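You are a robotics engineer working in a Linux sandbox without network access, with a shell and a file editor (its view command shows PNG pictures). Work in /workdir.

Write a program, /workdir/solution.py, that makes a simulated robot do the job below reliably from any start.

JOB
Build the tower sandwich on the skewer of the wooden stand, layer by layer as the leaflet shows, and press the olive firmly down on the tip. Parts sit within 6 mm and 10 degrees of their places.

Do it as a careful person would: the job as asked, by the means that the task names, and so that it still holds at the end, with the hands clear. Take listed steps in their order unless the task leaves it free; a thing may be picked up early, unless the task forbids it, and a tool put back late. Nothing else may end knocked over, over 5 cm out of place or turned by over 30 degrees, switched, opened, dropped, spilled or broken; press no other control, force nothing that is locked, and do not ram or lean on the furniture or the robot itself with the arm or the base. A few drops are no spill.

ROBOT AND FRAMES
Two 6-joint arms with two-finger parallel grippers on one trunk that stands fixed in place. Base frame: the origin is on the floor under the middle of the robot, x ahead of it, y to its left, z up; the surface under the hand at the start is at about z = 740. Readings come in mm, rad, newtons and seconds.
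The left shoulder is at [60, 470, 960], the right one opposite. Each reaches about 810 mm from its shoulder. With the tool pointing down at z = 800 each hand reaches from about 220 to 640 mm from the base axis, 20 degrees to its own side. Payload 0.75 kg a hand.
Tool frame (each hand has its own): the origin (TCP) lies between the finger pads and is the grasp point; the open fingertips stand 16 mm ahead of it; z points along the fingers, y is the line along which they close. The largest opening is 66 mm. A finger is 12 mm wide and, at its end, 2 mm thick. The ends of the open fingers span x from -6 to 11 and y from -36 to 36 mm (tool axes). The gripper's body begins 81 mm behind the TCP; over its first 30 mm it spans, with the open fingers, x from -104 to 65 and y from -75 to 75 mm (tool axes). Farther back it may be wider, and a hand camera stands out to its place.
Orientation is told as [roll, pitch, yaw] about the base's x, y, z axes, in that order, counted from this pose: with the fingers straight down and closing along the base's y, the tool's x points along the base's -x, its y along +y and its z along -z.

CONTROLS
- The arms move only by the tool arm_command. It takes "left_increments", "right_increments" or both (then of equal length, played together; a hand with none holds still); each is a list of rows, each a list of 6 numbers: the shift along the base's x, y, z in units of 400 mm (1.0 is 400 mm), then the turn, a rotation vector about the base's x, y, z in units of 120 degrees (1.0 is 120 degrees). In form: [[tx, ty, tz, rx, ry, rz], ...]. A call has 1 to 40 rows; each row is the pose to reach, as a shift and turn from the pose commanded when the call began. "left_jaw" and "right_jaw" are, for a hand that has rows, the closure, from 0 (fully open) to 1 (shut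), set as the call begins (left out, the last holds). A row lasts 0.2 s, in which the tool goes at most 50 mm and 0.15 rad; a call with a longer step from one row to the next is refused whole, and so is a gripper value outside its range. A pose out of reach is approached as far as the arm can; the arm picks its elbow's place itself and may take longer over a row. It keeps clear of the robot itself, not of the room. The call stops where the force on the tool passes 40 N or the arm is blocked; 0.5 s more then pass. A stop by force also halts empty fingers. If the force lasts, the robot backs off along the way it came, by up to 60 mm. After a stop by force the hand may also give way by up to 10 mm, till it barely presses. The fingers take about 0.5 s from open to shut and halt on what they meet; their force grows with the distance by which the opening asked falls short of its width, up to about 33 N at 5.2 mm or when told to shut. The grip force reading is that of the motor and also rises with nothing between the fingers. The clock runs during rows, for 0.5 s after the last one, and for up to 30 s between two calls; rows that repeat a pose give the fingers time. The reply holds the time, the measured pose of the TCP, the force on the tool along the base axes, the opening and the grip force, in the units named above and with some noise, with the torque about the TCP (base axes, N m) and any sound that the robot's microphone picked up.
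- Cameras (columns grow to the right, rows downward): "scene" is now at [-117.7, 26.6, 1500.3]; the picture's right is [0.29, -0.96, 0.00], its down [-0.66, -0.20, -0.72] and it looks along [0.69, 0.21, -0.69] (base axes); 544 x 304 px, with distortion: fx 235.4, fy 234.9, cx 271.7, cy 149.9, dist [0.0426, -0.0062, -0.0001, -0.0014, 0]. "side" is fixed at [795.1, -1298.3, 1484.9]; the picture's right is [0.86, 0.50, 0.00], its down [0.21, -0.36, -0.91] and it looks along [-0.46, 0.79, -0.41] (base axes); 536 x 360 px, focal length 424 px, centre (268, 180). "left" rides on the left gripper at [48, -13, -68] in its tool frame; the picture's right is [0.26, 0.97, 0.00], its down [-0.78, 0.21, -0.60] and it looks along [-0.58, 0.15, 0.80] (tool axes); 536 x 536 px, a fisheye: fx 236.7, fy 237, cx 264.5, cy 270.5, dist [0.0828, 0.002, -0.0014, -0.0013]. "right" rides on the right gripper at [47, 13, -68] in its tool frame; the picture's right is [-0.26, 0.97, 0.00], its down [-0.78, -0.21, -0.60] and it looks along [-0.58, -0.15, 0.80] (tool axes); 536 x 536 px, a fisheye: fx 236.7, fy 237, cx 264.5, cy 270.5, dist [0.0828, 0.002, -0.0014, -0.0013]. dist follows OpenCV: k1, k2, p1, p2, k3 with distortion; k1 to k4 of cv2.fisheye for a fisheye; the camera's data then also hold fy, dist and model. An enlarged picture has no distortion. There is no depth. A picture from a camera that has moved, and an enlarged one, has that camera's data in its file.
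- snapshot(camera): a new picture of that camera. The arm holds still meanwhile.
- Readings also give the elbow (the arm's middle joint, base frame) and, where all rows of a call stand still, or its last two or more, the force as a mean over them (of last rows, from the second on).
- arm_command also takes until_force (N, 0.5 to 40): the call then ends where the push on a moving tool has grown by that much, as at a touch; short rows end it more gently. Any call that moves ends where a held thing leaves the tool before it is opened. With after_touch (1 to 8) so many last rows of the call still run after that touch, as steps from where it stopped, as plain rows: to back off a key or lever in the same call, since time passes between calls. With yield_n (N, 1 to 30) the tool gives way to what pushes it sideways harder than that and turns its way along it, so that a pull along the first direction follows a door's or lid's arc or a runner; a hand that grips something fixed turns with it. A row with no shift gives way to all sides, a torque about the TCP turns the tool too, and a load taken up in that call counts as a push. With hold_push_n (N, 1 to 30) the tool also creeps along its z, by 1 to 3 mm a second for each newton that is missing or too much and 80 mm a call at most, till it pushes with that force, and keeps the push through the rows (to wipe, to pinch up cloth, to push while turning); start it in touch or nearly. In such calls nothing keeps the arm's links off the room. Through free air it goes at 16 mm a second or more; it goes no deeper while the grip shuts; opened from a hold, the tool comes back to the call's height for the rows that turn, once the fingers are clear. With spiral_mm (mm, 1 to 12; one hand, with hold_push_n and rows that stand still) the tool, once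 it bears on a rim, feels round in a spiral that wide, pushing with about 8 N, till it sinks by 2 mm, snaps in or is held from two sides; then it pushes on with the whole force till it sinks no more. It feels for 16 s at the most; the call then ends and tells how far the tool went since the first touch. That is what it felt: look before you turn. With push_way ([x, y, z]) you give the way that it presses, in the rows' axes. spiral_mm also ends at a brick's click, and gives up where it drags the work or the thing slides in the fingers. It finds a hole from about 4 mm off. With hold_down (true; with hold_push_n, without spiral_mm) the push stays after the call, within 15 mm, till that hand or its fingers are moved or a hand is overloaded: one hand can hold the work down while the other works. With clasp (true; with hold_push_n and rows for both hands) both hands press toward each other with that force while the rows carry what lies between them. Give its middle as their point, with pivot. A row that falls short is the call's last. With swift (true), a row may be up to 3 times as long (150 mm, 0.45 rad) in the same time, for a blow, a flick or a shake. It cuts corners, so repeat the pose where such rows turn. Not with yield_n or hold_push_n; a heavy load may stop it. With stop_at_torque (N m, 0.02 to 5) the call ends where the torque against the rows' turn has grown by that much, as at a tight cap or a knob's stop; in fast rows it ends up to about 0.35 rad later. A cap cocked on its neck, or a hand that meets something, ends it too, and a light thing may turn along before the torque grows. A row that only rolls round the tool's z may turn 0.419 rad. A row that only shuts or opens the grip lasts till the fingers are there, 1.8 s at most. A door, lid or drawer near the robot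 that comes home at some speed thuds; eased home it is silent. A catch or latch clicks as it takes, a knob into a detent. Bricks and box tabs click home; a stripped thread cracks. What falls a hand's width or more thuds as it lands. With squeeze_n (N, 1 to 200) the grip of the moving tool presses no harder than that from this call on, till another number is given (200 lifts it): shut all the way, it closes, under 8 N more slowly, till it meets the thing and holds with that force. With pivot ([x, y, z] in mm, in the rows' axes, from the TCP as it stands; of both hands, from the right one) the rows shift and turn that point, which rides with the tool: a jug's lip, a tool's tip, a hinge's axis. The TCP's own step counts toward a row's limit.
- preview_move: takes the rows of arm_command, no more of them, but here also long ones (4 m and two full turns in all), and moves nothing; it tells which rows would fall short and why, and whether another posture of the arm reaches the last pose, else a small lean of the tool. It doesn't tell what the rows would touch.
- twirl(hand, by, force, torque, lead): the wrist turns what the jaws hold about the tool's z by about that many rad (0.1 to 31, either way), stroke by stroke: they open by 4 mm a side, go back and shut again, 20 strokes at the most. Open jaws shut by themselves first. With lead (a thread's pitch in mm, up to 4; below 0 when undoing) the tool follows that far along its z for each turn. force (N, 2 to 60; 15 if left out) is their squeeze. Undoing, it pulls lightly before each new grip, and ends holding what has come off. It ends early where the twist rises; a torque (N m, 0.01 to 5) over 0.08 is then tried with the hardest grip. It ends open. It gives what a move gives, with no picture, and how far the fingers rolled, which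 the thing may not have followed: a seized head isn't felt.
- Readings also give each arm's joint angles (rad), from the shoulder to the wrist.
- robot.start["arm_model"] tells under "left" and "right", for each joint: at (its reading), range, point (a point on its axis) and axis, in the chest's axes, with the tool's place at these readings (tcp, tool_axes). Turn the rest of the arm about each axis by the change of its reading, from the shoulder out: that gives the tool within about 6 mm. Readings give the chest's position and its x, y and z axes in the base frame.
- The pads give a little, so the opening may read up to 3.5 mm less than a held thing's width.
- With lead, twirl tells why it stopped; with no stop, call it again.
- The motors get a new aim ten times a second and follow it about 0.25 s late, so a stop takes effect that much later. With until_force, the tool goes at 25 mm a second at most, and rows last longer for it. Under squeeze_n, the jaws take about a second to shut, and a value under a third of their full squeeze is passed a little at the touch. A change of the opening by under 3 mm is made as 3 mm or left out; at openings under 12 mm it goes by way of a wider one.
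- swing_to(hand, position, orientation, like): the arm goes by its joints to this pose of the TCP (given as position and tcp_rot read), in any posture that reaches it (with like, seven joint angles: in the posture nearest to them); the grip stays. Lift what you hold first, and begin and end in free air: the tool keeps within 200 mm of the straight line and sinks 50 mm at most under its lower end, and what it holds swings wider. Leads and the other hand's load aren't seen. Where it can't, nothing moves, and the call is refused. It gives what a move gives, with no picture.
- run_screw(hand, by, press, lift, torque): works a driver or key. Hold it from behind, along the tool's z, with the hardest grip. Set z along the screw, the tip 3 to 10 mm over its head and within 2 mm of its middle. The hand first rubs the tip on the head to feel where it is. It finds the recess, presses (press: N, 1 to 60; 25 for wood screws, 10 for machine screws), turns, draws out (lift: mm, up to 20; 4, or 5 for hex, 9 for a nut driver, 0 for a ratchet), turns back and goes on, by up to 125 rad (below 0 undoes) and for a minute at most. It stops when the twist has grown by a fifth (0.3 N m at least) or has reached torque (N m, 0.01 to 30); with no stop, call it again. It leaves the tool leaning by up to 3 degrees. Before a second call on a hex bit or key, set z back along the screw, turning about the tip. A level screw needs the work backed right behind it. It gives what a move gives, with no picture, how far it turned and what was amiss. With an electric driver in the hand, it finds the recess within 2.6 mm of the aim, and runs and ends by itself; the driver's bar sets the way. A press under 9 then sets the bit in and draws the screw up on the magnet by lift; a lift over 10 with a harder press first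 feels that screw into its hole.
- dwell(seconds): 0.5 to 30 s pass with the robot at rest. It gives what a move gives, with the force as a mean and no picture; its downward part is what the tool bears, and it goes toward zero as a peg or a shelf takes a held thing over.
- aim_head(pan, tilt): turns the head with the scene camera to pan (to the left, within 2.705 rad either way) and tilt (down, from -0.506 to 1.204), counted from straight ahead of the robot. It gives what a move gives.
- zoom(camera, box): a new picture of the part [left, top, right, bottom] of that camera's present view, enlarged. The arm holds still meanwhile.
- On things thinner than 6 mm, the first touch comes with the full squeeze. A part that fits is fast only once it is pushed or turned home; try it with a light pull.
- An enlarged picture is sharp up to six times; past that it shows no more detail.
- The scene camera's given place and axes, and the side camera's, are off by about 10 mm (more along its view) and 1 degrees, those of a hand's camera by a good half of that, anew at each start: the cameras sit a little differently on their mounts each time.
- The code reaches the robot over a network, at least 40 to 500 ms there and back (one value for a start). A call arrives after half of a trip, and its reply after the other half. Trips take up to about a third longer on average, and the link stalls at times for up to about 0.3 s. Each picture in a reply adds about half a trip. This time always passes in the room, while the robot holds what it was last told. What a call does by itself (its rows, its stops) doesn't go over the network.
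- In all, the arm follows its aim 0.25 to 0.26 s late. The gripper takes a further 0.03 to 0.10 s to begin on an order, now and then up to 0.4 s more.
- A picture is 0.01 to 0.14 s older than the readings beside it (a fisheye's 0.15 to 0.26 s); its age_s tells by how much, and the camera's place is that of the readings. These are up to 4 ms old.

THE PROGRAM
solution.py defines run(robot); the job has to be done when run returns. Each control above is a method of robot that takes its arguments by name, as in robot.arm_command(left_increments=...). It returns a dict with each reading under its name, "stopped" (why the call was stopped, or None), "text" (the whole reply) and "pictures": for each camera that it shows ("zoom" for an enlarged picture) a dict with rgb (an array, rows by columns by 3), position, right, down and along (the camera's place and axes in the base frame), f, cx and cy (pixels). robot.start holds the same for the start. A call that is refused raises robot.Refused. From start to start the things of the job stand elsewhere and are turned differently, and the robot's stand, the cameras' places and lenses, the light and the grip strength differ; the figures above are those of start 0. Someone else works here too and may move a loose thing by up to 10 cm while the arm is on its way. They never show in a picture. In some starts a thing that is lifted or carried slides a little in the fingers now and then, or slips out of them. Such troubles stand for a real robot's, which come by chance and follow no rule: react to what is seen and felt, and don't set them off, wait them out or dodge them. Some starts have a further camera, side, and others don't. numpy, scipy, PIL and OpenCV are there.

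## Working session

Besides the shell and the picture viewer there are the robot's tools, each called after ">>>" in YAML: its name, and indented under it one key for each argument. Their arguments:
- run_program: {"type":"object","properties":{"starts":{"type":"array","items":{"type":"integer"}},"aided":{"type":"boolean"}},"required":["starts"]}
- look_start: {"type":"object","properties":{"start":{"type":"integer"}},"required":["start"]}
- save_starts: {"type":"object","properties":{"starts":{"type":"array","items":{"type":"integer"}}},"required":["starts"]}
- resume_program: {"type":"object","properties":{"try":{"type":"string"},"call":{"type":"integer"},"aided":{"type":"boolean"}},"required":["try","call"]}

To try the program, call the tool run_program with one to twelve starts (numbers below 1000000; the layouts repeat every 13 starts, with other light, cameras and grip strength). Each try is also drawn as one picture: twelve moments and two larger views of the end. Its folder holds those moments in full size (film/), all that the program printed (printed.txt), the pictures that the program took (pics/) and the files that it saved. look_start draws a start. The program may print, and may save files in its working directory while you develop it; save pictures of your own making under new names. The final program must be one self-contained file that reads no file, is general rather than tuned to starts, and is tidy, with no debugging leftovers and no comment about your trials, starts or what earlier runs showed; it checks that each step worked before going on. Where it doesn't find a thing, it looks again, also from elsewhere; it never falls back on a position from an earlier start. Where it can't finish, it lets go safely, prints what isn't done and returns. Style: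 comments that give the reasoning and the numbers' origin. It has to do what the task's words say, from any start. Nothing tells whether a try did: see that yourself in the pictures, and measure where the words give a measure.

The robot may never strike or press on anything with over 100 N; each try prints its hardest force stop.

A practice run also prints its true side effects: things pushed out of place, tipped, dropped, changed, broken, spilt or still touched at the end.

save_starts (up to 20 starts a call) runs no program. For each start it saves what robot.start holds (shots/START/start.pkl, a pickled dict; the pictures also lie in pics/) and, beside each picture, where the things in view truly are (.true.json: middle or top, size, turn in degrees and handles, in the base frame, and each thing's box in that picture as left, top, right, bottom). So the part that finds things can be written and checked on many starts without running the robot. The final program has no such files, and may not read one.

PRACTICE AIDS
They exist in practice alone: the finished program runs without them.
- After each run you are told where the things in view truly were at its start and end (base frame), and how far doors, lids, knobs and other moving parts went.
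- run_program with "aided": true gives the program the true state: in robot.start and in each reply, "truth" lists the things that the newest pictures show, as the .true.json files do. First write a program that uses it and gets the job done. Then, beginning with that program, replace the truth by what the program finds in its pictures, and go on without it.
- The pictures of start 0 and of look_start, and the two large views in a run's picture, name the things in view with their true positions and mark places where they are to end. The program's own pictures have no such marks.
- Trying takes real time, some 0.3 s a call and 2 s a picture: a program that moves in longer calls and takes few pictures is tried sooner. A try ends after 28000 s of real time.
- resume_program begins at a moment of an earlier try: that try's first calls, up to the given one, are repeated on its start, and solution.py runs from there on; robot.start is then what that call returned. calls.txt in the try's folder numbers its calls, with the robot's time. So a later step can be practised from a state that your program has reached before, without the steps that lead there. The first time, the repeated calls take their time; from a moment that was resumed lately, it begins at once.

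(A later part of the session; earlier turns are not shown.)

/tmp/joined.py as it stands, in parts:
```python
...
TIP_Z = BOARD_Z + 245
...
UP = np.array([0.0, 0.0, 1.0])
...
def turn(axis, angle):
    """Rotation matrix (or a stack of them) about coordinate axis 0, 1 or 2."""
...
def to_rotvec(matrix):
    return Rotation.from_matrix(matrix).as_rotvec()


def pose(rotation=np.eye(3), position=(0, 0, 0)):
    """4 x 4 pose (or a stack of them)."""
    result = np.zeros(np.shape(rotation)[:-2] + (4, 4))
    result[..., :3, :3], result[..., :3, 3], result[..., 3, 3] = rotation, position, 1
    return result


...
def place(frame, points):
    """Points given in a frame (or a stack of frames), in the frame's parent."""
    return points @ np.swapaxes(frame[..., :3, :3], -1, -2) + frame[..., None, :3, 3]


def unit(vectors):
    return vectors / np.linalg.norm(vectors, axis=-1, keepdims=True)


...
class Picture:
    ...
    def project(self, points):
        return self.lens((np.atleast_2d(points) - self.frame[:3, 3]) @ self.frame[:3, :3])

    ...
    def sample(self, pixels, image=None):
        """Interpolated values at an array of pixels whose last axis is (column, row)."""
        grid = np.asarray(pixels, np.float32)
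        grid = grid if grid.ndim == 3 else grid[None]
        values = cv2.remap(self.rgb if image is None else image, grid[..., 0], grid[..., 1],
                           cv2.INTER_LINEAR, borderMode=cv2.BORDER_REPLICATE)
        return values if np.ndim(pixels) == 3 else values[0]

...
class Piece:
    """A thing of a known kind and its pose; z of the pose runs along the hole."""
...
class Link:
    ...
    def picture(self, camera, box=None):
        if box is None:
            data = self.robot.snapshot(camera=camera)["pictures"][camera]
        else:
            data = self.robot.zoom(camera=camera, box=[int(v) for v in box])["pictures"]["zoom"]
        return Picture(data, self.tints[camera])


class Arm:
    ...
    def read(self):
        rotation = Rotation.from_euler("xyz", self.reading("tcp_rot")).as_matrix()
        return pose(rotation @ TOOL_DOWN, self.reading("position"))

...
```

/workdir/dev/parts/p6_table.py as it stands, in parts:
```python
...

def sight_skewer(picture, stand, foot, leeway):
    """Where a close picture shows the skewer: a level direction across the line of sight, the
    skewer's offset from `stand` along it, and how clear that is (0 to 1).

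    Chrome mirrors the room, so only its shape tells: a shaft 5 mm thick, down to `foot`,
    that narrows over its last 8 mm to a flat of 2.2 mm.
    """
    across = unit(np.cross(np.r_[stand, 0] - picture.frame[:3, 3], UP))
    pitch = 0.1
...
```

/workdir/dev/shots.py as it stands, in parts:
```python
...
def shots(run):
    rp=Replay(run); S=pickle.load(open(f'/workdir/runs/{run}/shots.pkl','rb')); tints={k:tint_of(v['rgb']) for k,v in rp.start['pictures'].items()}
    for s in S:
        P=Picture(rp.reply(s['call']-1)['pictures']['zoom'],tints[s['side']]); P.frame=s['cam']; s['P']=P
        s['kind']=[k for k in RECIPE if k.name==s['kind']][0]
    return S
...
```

View /workdir/dev/out/m.png

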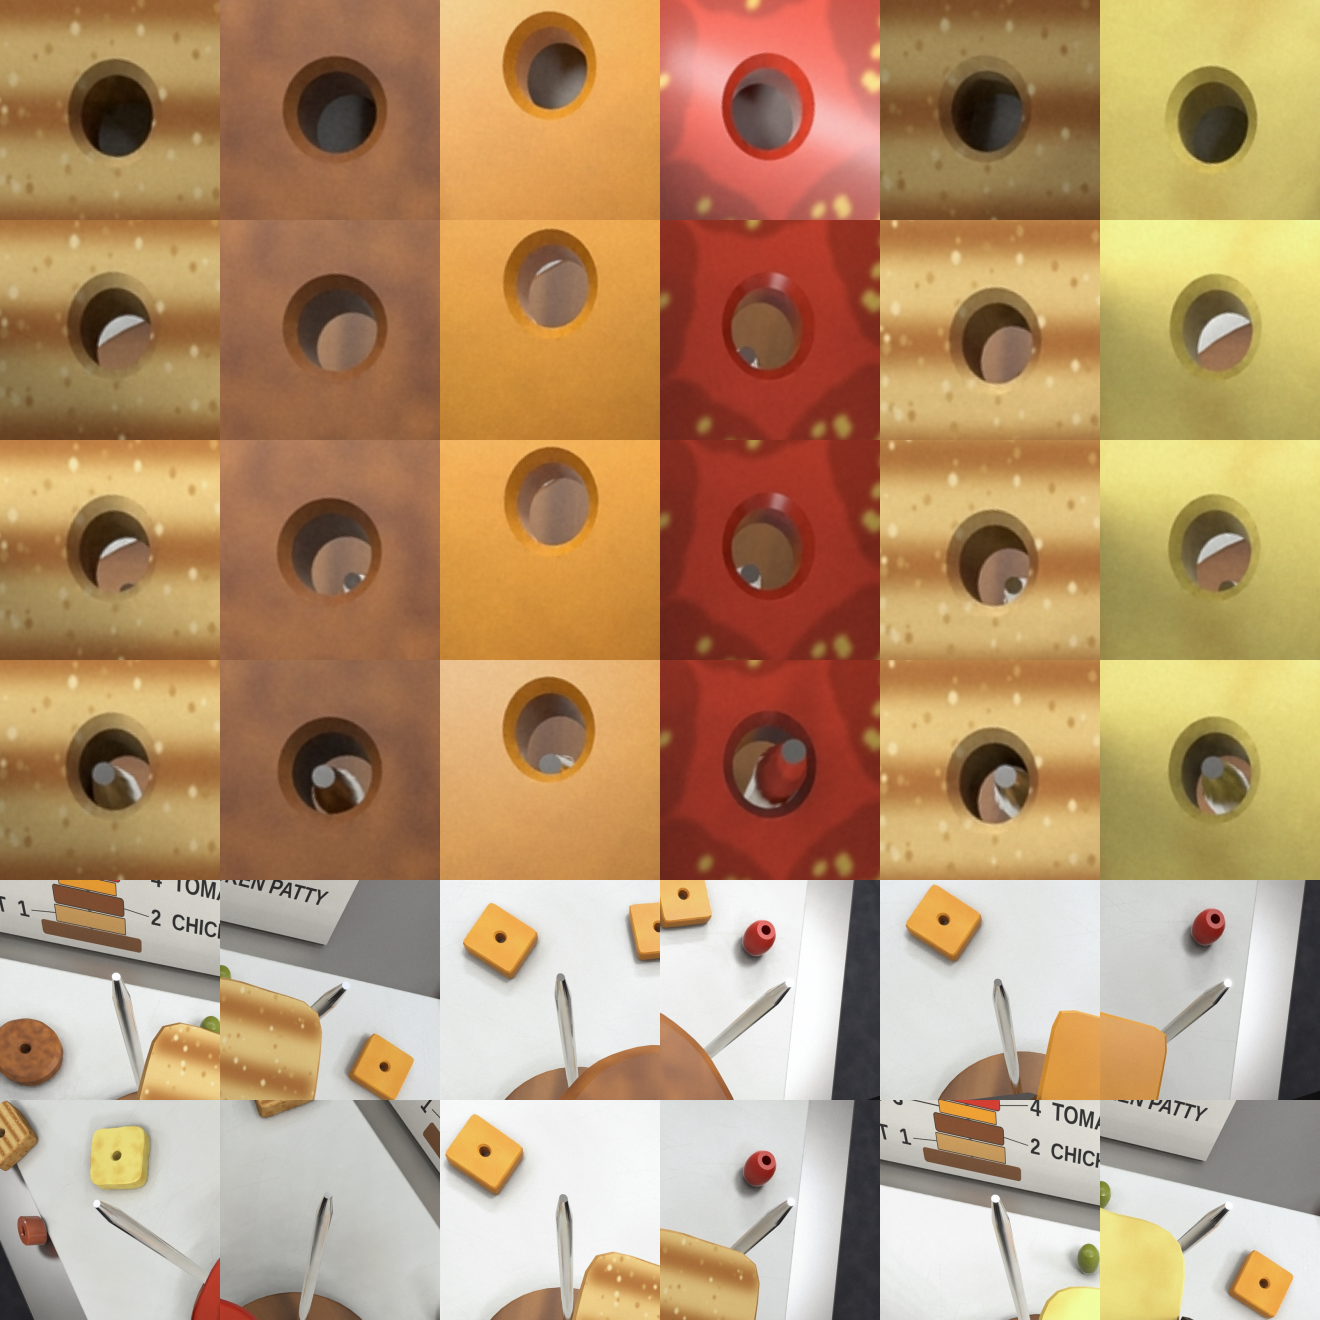

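```bash
cd /workdir && python3 - <<'EOF'
p='/workdir/dev/parts/p6_table.py'; s=open(p).read()
s=s[:s.index('def sight_skewer')]
s+='''# ---------------------------------------------------------------- hole and tip

def ring(radius, level=0.0, count=32):
    """Points of a circle round the z axis, and their outward directions."""
    outward = turn(2, np.arange(count) * 2 * np.pi / count)[:, :, 0]
    return outward * radius + level * UP, outward


def match_edges(picture, plane, points, outward, weights, reach):
    """The shift along a plane's x and y that lays an outline best on the picture's edges, and
    how well it then fits (0: no better than chance, 1: perfectly).

    Points and directions are in the plane's frame. The outline is wanted on an edge where its
    weight is above zero, and off any edge where it is below.
    """
    pitch = 0.15
    eye = place(np.linalg.inv(plane), picture.frame[None, :3, 3])[0]
    flat = (eye + (points - eye) * eye[2] / (eye[2] - points[:, 2:]))[:, :2]
    low = flat.min(axis=0) - reach
    xs, ys = (np.arange(a, b + 1, pitch) for a, b in zip(low, flat.max(axis=0) + reach))
    grid = np.stack([*np.meshgrid(xs, ys, indexing="ij"), np.zeros((len(xs), len(ys)))], axis=-1)
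    pixels = picture.project(place(plane, grid.reshape(-1, 3))).reshape(len(xs), len(ys), 2)
    shade = np.log(picture.sample(pixels, picture.smooth) + 20)
    slopes = np.stack([ndimage.gaussian_filter(shade, (0.8, 0.8, 0), order=order) / pitch
                       for order in ((1, 0, 0), (0, 1, 0))], axis=-1)
    size = np.round(2 * np.array(reach) / pitch).astype(int) + 1
    scores = np.zeros(size)
    corners = np.round((flat - flat.min(axis=0)) / pitch).astype(int)
    for (i, j), (x, y), weight in zip(corners, unit(outward[:, :2]), weights):
        # Any clear edge counts alike, however strong; edges in the wrong direction are texture.
        across, along = np.moveaxis(np.tanh(np.linalg.norm(
            slopes[i:i + size[0], j:j + size[1]] @ np.float32([[x, -y], [y, x]]), axis=2) / 0.3), 2, 0)
        scores += weight * (across - 0.6 * along * (weight > 0))
    scores = ndimage.gaussian_filter(scores / weights[weights > 0].sum(), 0.7)
    global SC; SC = scores  # DEV
    return np.array(np.unravel_index(scores.argmax(), size)) * pitch - reach, scores.max()


def sight_hole(picture, piece, squash, leeway):
    """A held piece's pose after the place of its hole in a picture, and how clear that is.

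    The hole is 8 mm wide, with a chamfer to 10.6 mm that is 1.2 mm deep. Like the whole piece
    it is squashed by the grip, along the piece's y.
    """
    scale = np.array([1, squash, 1])
    (outer, outward), (inner, _) = ring(5.3 * scale), ring(4 * scale, -1.2)
    frame = piece.frame
    for reach in ((leeway, 4), (1, 1)):  # the second time with the perspective put right
        top = frame @ pose(position=UP * piece.kind.height / 2)
        shift, clarity = match_edges(picture, top, np.r_[outer, inner], np.r_[outward, outward] / scale,
                                     np.ones(2 * len(outer)), reach)
        frame = frame @ pose(position=(*shift, 0))
    return Piece(piece.kind, frame), clarity


def sight_swing(picture, piece, squash):
    """The pose after the piece's swing about the line between the pads, which shows in how far
    the hole's lower end is seen off its upper one; and how clear that is."""
    kind = piece.kind
    depth = kind.height - 2.4
    bottom = piece.frame @ pose(position=-UP * depth / 2)
    points, outward = ring(4 * np.array([1, squash, 1]))
    eye = place(np.linalg.inv(bottom), picture.frame[None, :3, 3])[0]
    far = outward @ unit(eye * [1, 1, 0]) < -0.35  # the upper rim hides the near side
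    shift, clarity = match_edges(picture, bottom, points[far], outward[far], np.ones(far.sum()),
                                 (0.3 * depth, 0.3))
    swing = pose(position=UP * depth / 2)
    return Piece(kind, piece.frame @ swing @ pose(turn(1, -shift[0] / depth)) @ np.linalg.inv(swing)), clarity


def sight_tip(picture, near, leeway):
    """The skewer's x and y from a picture taken aslant from above, and how clear that is.

    Chrome mirrors the room, so only its shape tells: a shaft 5 mm thick that narrows over its
    last 8 mm to a flat of 2.2 mm. An outline has calm outside it, unlike the streaks within.
    """
    for reach in (leeway, 1):
        across = unit(np.cross(np.r_[near, 0] - picture.frame[:3, 3], UP))
        depths = np.tile(np.arange(2.0, 17), 2)[:, None]
        sides = np.repeat([across, -across], len(depths) // 2, axis=0)
        shaft = sides * np.minimum(1.1 + 1.4 * depths / 8, 2.5) - depths * UP
        flat, round_ = ring(1.1, count=16)
        beyond = round_ @ np.cross(UP, across) > 0
        calm, calm_way = np.r_[shaft, flat[beyond]], np.r_[sides, round_[beyond]]
        weights = np.r_[np.ones(len(shaft) + len(flat)), np.full(len(calm), -0.5)]
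        shift, clarity = match_edges(picture, pose(position=(*near, TIP_Z)),
                                     np.r_[shaft, flat, calm + 0.8 * calm_way],
                                     np.r_[sides, round_, calm_way], weights, (reach, reach))
        near = near + shift
    return near, clarity
'''
open(p,'w').write(s)
EOF
cat > dev/t16.py <<'EOF'
exec(open('/workdir/dev/shots.py').read().split("if __name__")[0])
S=shots('009_start3')[:-2]; ims=[]
def second(sc,r=8):
    i,j=np.unravel_index(sc.argmax(),sc.shape); s=sc.copy(); s[max(i-r,0):i+r+1,max(j-r,0):j+r+1]=-9; return s.max()
_m=match_edges; L=[]
def match_edges(*a):
    r=_m(*a); L.append((r[1],second(SC))); return r
for s in S:
    P=s['P']; f=s['tool']@s['held']; k=s['kind']; L.clear(); t=time.time()
    if s['what'] in('closed','lifted','level 8','level 3','level -12'):
        sq=min((s['width']+1)/k.width,1)
        p,c=sight_hole(P,Piece(k,f),sq,10); q,c2=sight_swing(P,p,sq)
        print(k.name[:8],s['what'].ljust(9),(np.linalg.inv(f)@p.frame)[:2,3],'%.2f (2nd %.2f) swing %.1f %.2f'%(c,L[0][1],np.degrees(to_rotvec((np.linalg.inv(f)@q.frame)[:3,:3])[1]),c2),'%.2fs'%(time.time()-t))
    if s['what']=='sight':
        xy,c=sight_tip(P,s['point'][:2],10); print('    TIP',s['side'],xy,'%.2f (2nd %.2f)'%(c,L[0][1]),'%.2fs'%(time.time()-t))
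EOF
python3 dev/t16.py
```

```text
large to closed    [ 0.25 -0.5 ] 0.60 (2nd 0.37) swing -1.6 0.62 0.05s
large to lifted    [-0.05 -0.5 ] 0.60 (2nd 0.34) swing -0.7 0.76 0.05s
    TIP left [448.48  92.79] 0.67 (2nd 0.56) 0.13s
    TIP left [448.63  92.94] 0.66 (2nd 0.47) 0.14s
large to level 8   [-0.5  -0.35] 0.59 (2nd 0.36) swing 1.1 0.72 0.05s
large to level 3   [-0.2 -0.2] 0.58 (2nd 0.36) swing 0.2 0.66 0.05s
large to level -12 [-0.5 -0.2] 0.63 (2nd 0.39) swing -1.6 0.53 0.05s
chicken  closed    [-0.05 -0.5 ] 0.81 (2nd 0.42) swing 1.0 0.77 0.05s
chicken  lifted    [-0.05 -0.35] 0.78 (2nd 0.39) swing 0.2 0.85 0.05s
    TIP left [448.94  93.69] 0.68 (2nd 0.52) 0.14s
    TIP left [449.24  93.84] 0.52 (2nd 0.50) 0.13s
chicken  level 8   [-0.35 -0.5 ] 0.72 (2nd 0.36) swing 0.2 0.84 0.05s
chicken  level 3   [0.1 0.1] 0.71 (2nd 0.37) swing 0.2 0.85 0.05s
chicken  level -12 [-0.05  0.1 ] 0.71 (2nd 0.43) swing 1.0 0.62 0.05s
cheddar closed    [-4.55  0.1 ] 0.77 (2nd 0.46) swing 1.6 0.76 0.05s
cheddar lifted    [-5.    0.25] 0.77 (2nd 0.46) swing 2.9 0.84 0.05s
    TIP left [449.07  93.54] 0.68 (2nd 0.51) 0.13s
    TIP left [449.22  93.54] 0.65 (2nd 0.52) 0.13s
cheddar level 8   [-4.7  -0.05] 0.74 (2nd 0.41) swing 2.9 0.66 0.05s
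cheddar level 3   [-5.   -0.05] 0.74 (2nd 0.43) swing 1.6 0.67 0.05s
cheddar level -12 [-4.1  0.1] 0.78 (2nd 0.39) swing -8.9 0.72 0.05s
tomato closed    [-0.35  0.25] 0.78 (2nd 0.44) swing 4.2 0.57 0.05s
tomato lifted    [-0.35  0.25] 0.81 (2nd 0.48) swing 2.9 0.81 0.05s
    TIP right [449.39  92.21] 0.71 (2nd 0.56) 0.14s
    TIP right [448.64  92.21] 0.55 (2nd 0.43) 0.15s
tomato level 8   [-0.35  0.25] 0.73 (2nd 0.42) swing 2.9 0.79 0.05s
tomato level 3   [-0.35  0.25] 0.72 (2nd 0.42) swing 2.9 0.80 0.05s
tomato level -12 [-0.65  0.1 ] 0.73 (2nd 0.45) swing 1.6 0.56 0.05s
large to closed    [-0.2   0.55] 0.68 (2nd 0.41) swing 0.2 0.59 0.05s
large to lifted    [-0.2  0.4] 0.68 (2nd 0.37) swing -1.6 0.79 0.05s
    TIP left [448.93  93.39] 0.69 (2nd 0.53) 0.14s
    TIP left [448.93  93.39] 0.59 (2nd 0.52) 0.14s
large to level 8   [ 1.  -0.5] 0.64 (2nd 0.36) swing -0.7 0.78 0.05s
large to level 3   [ 1.3 -0.2] 0.61 (2nd 0.36) swing -0.7 0.81 0.05s
large to level -12 [ 1.  -0.2] 0.63 (2nd 0.40) swing -0.7 0.68 0.05s
omelette closed    [ 0.85 -0.05] 0.72 (2nd 0.35) swing 1.2 0.68 0.05s
omelette lifted    [ 0.85 -0.05] 0.72 (2nd 0.35) swing 0.2 0.87 0.05s
    TIP left [448.32  92.37] 0.67 (2nd 0.57) 0.14s
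    TIP left [448.62  93.12] 0.65 (2nd 0.57) 0.14s
omelette level 8   [-0.35 -0.5 ] 0.75 (2nd 0.36) swing 1.2 0.80 0.05s
omelette level 3   [-0.35 -0.35] 0.73 (2nd 0.39) swing 2.2 0.71 0.05s
omelette level -12 [-0.05 -0.35] 0.73 (2nd 0.42) swing 0.2 0.59 0.05s
```

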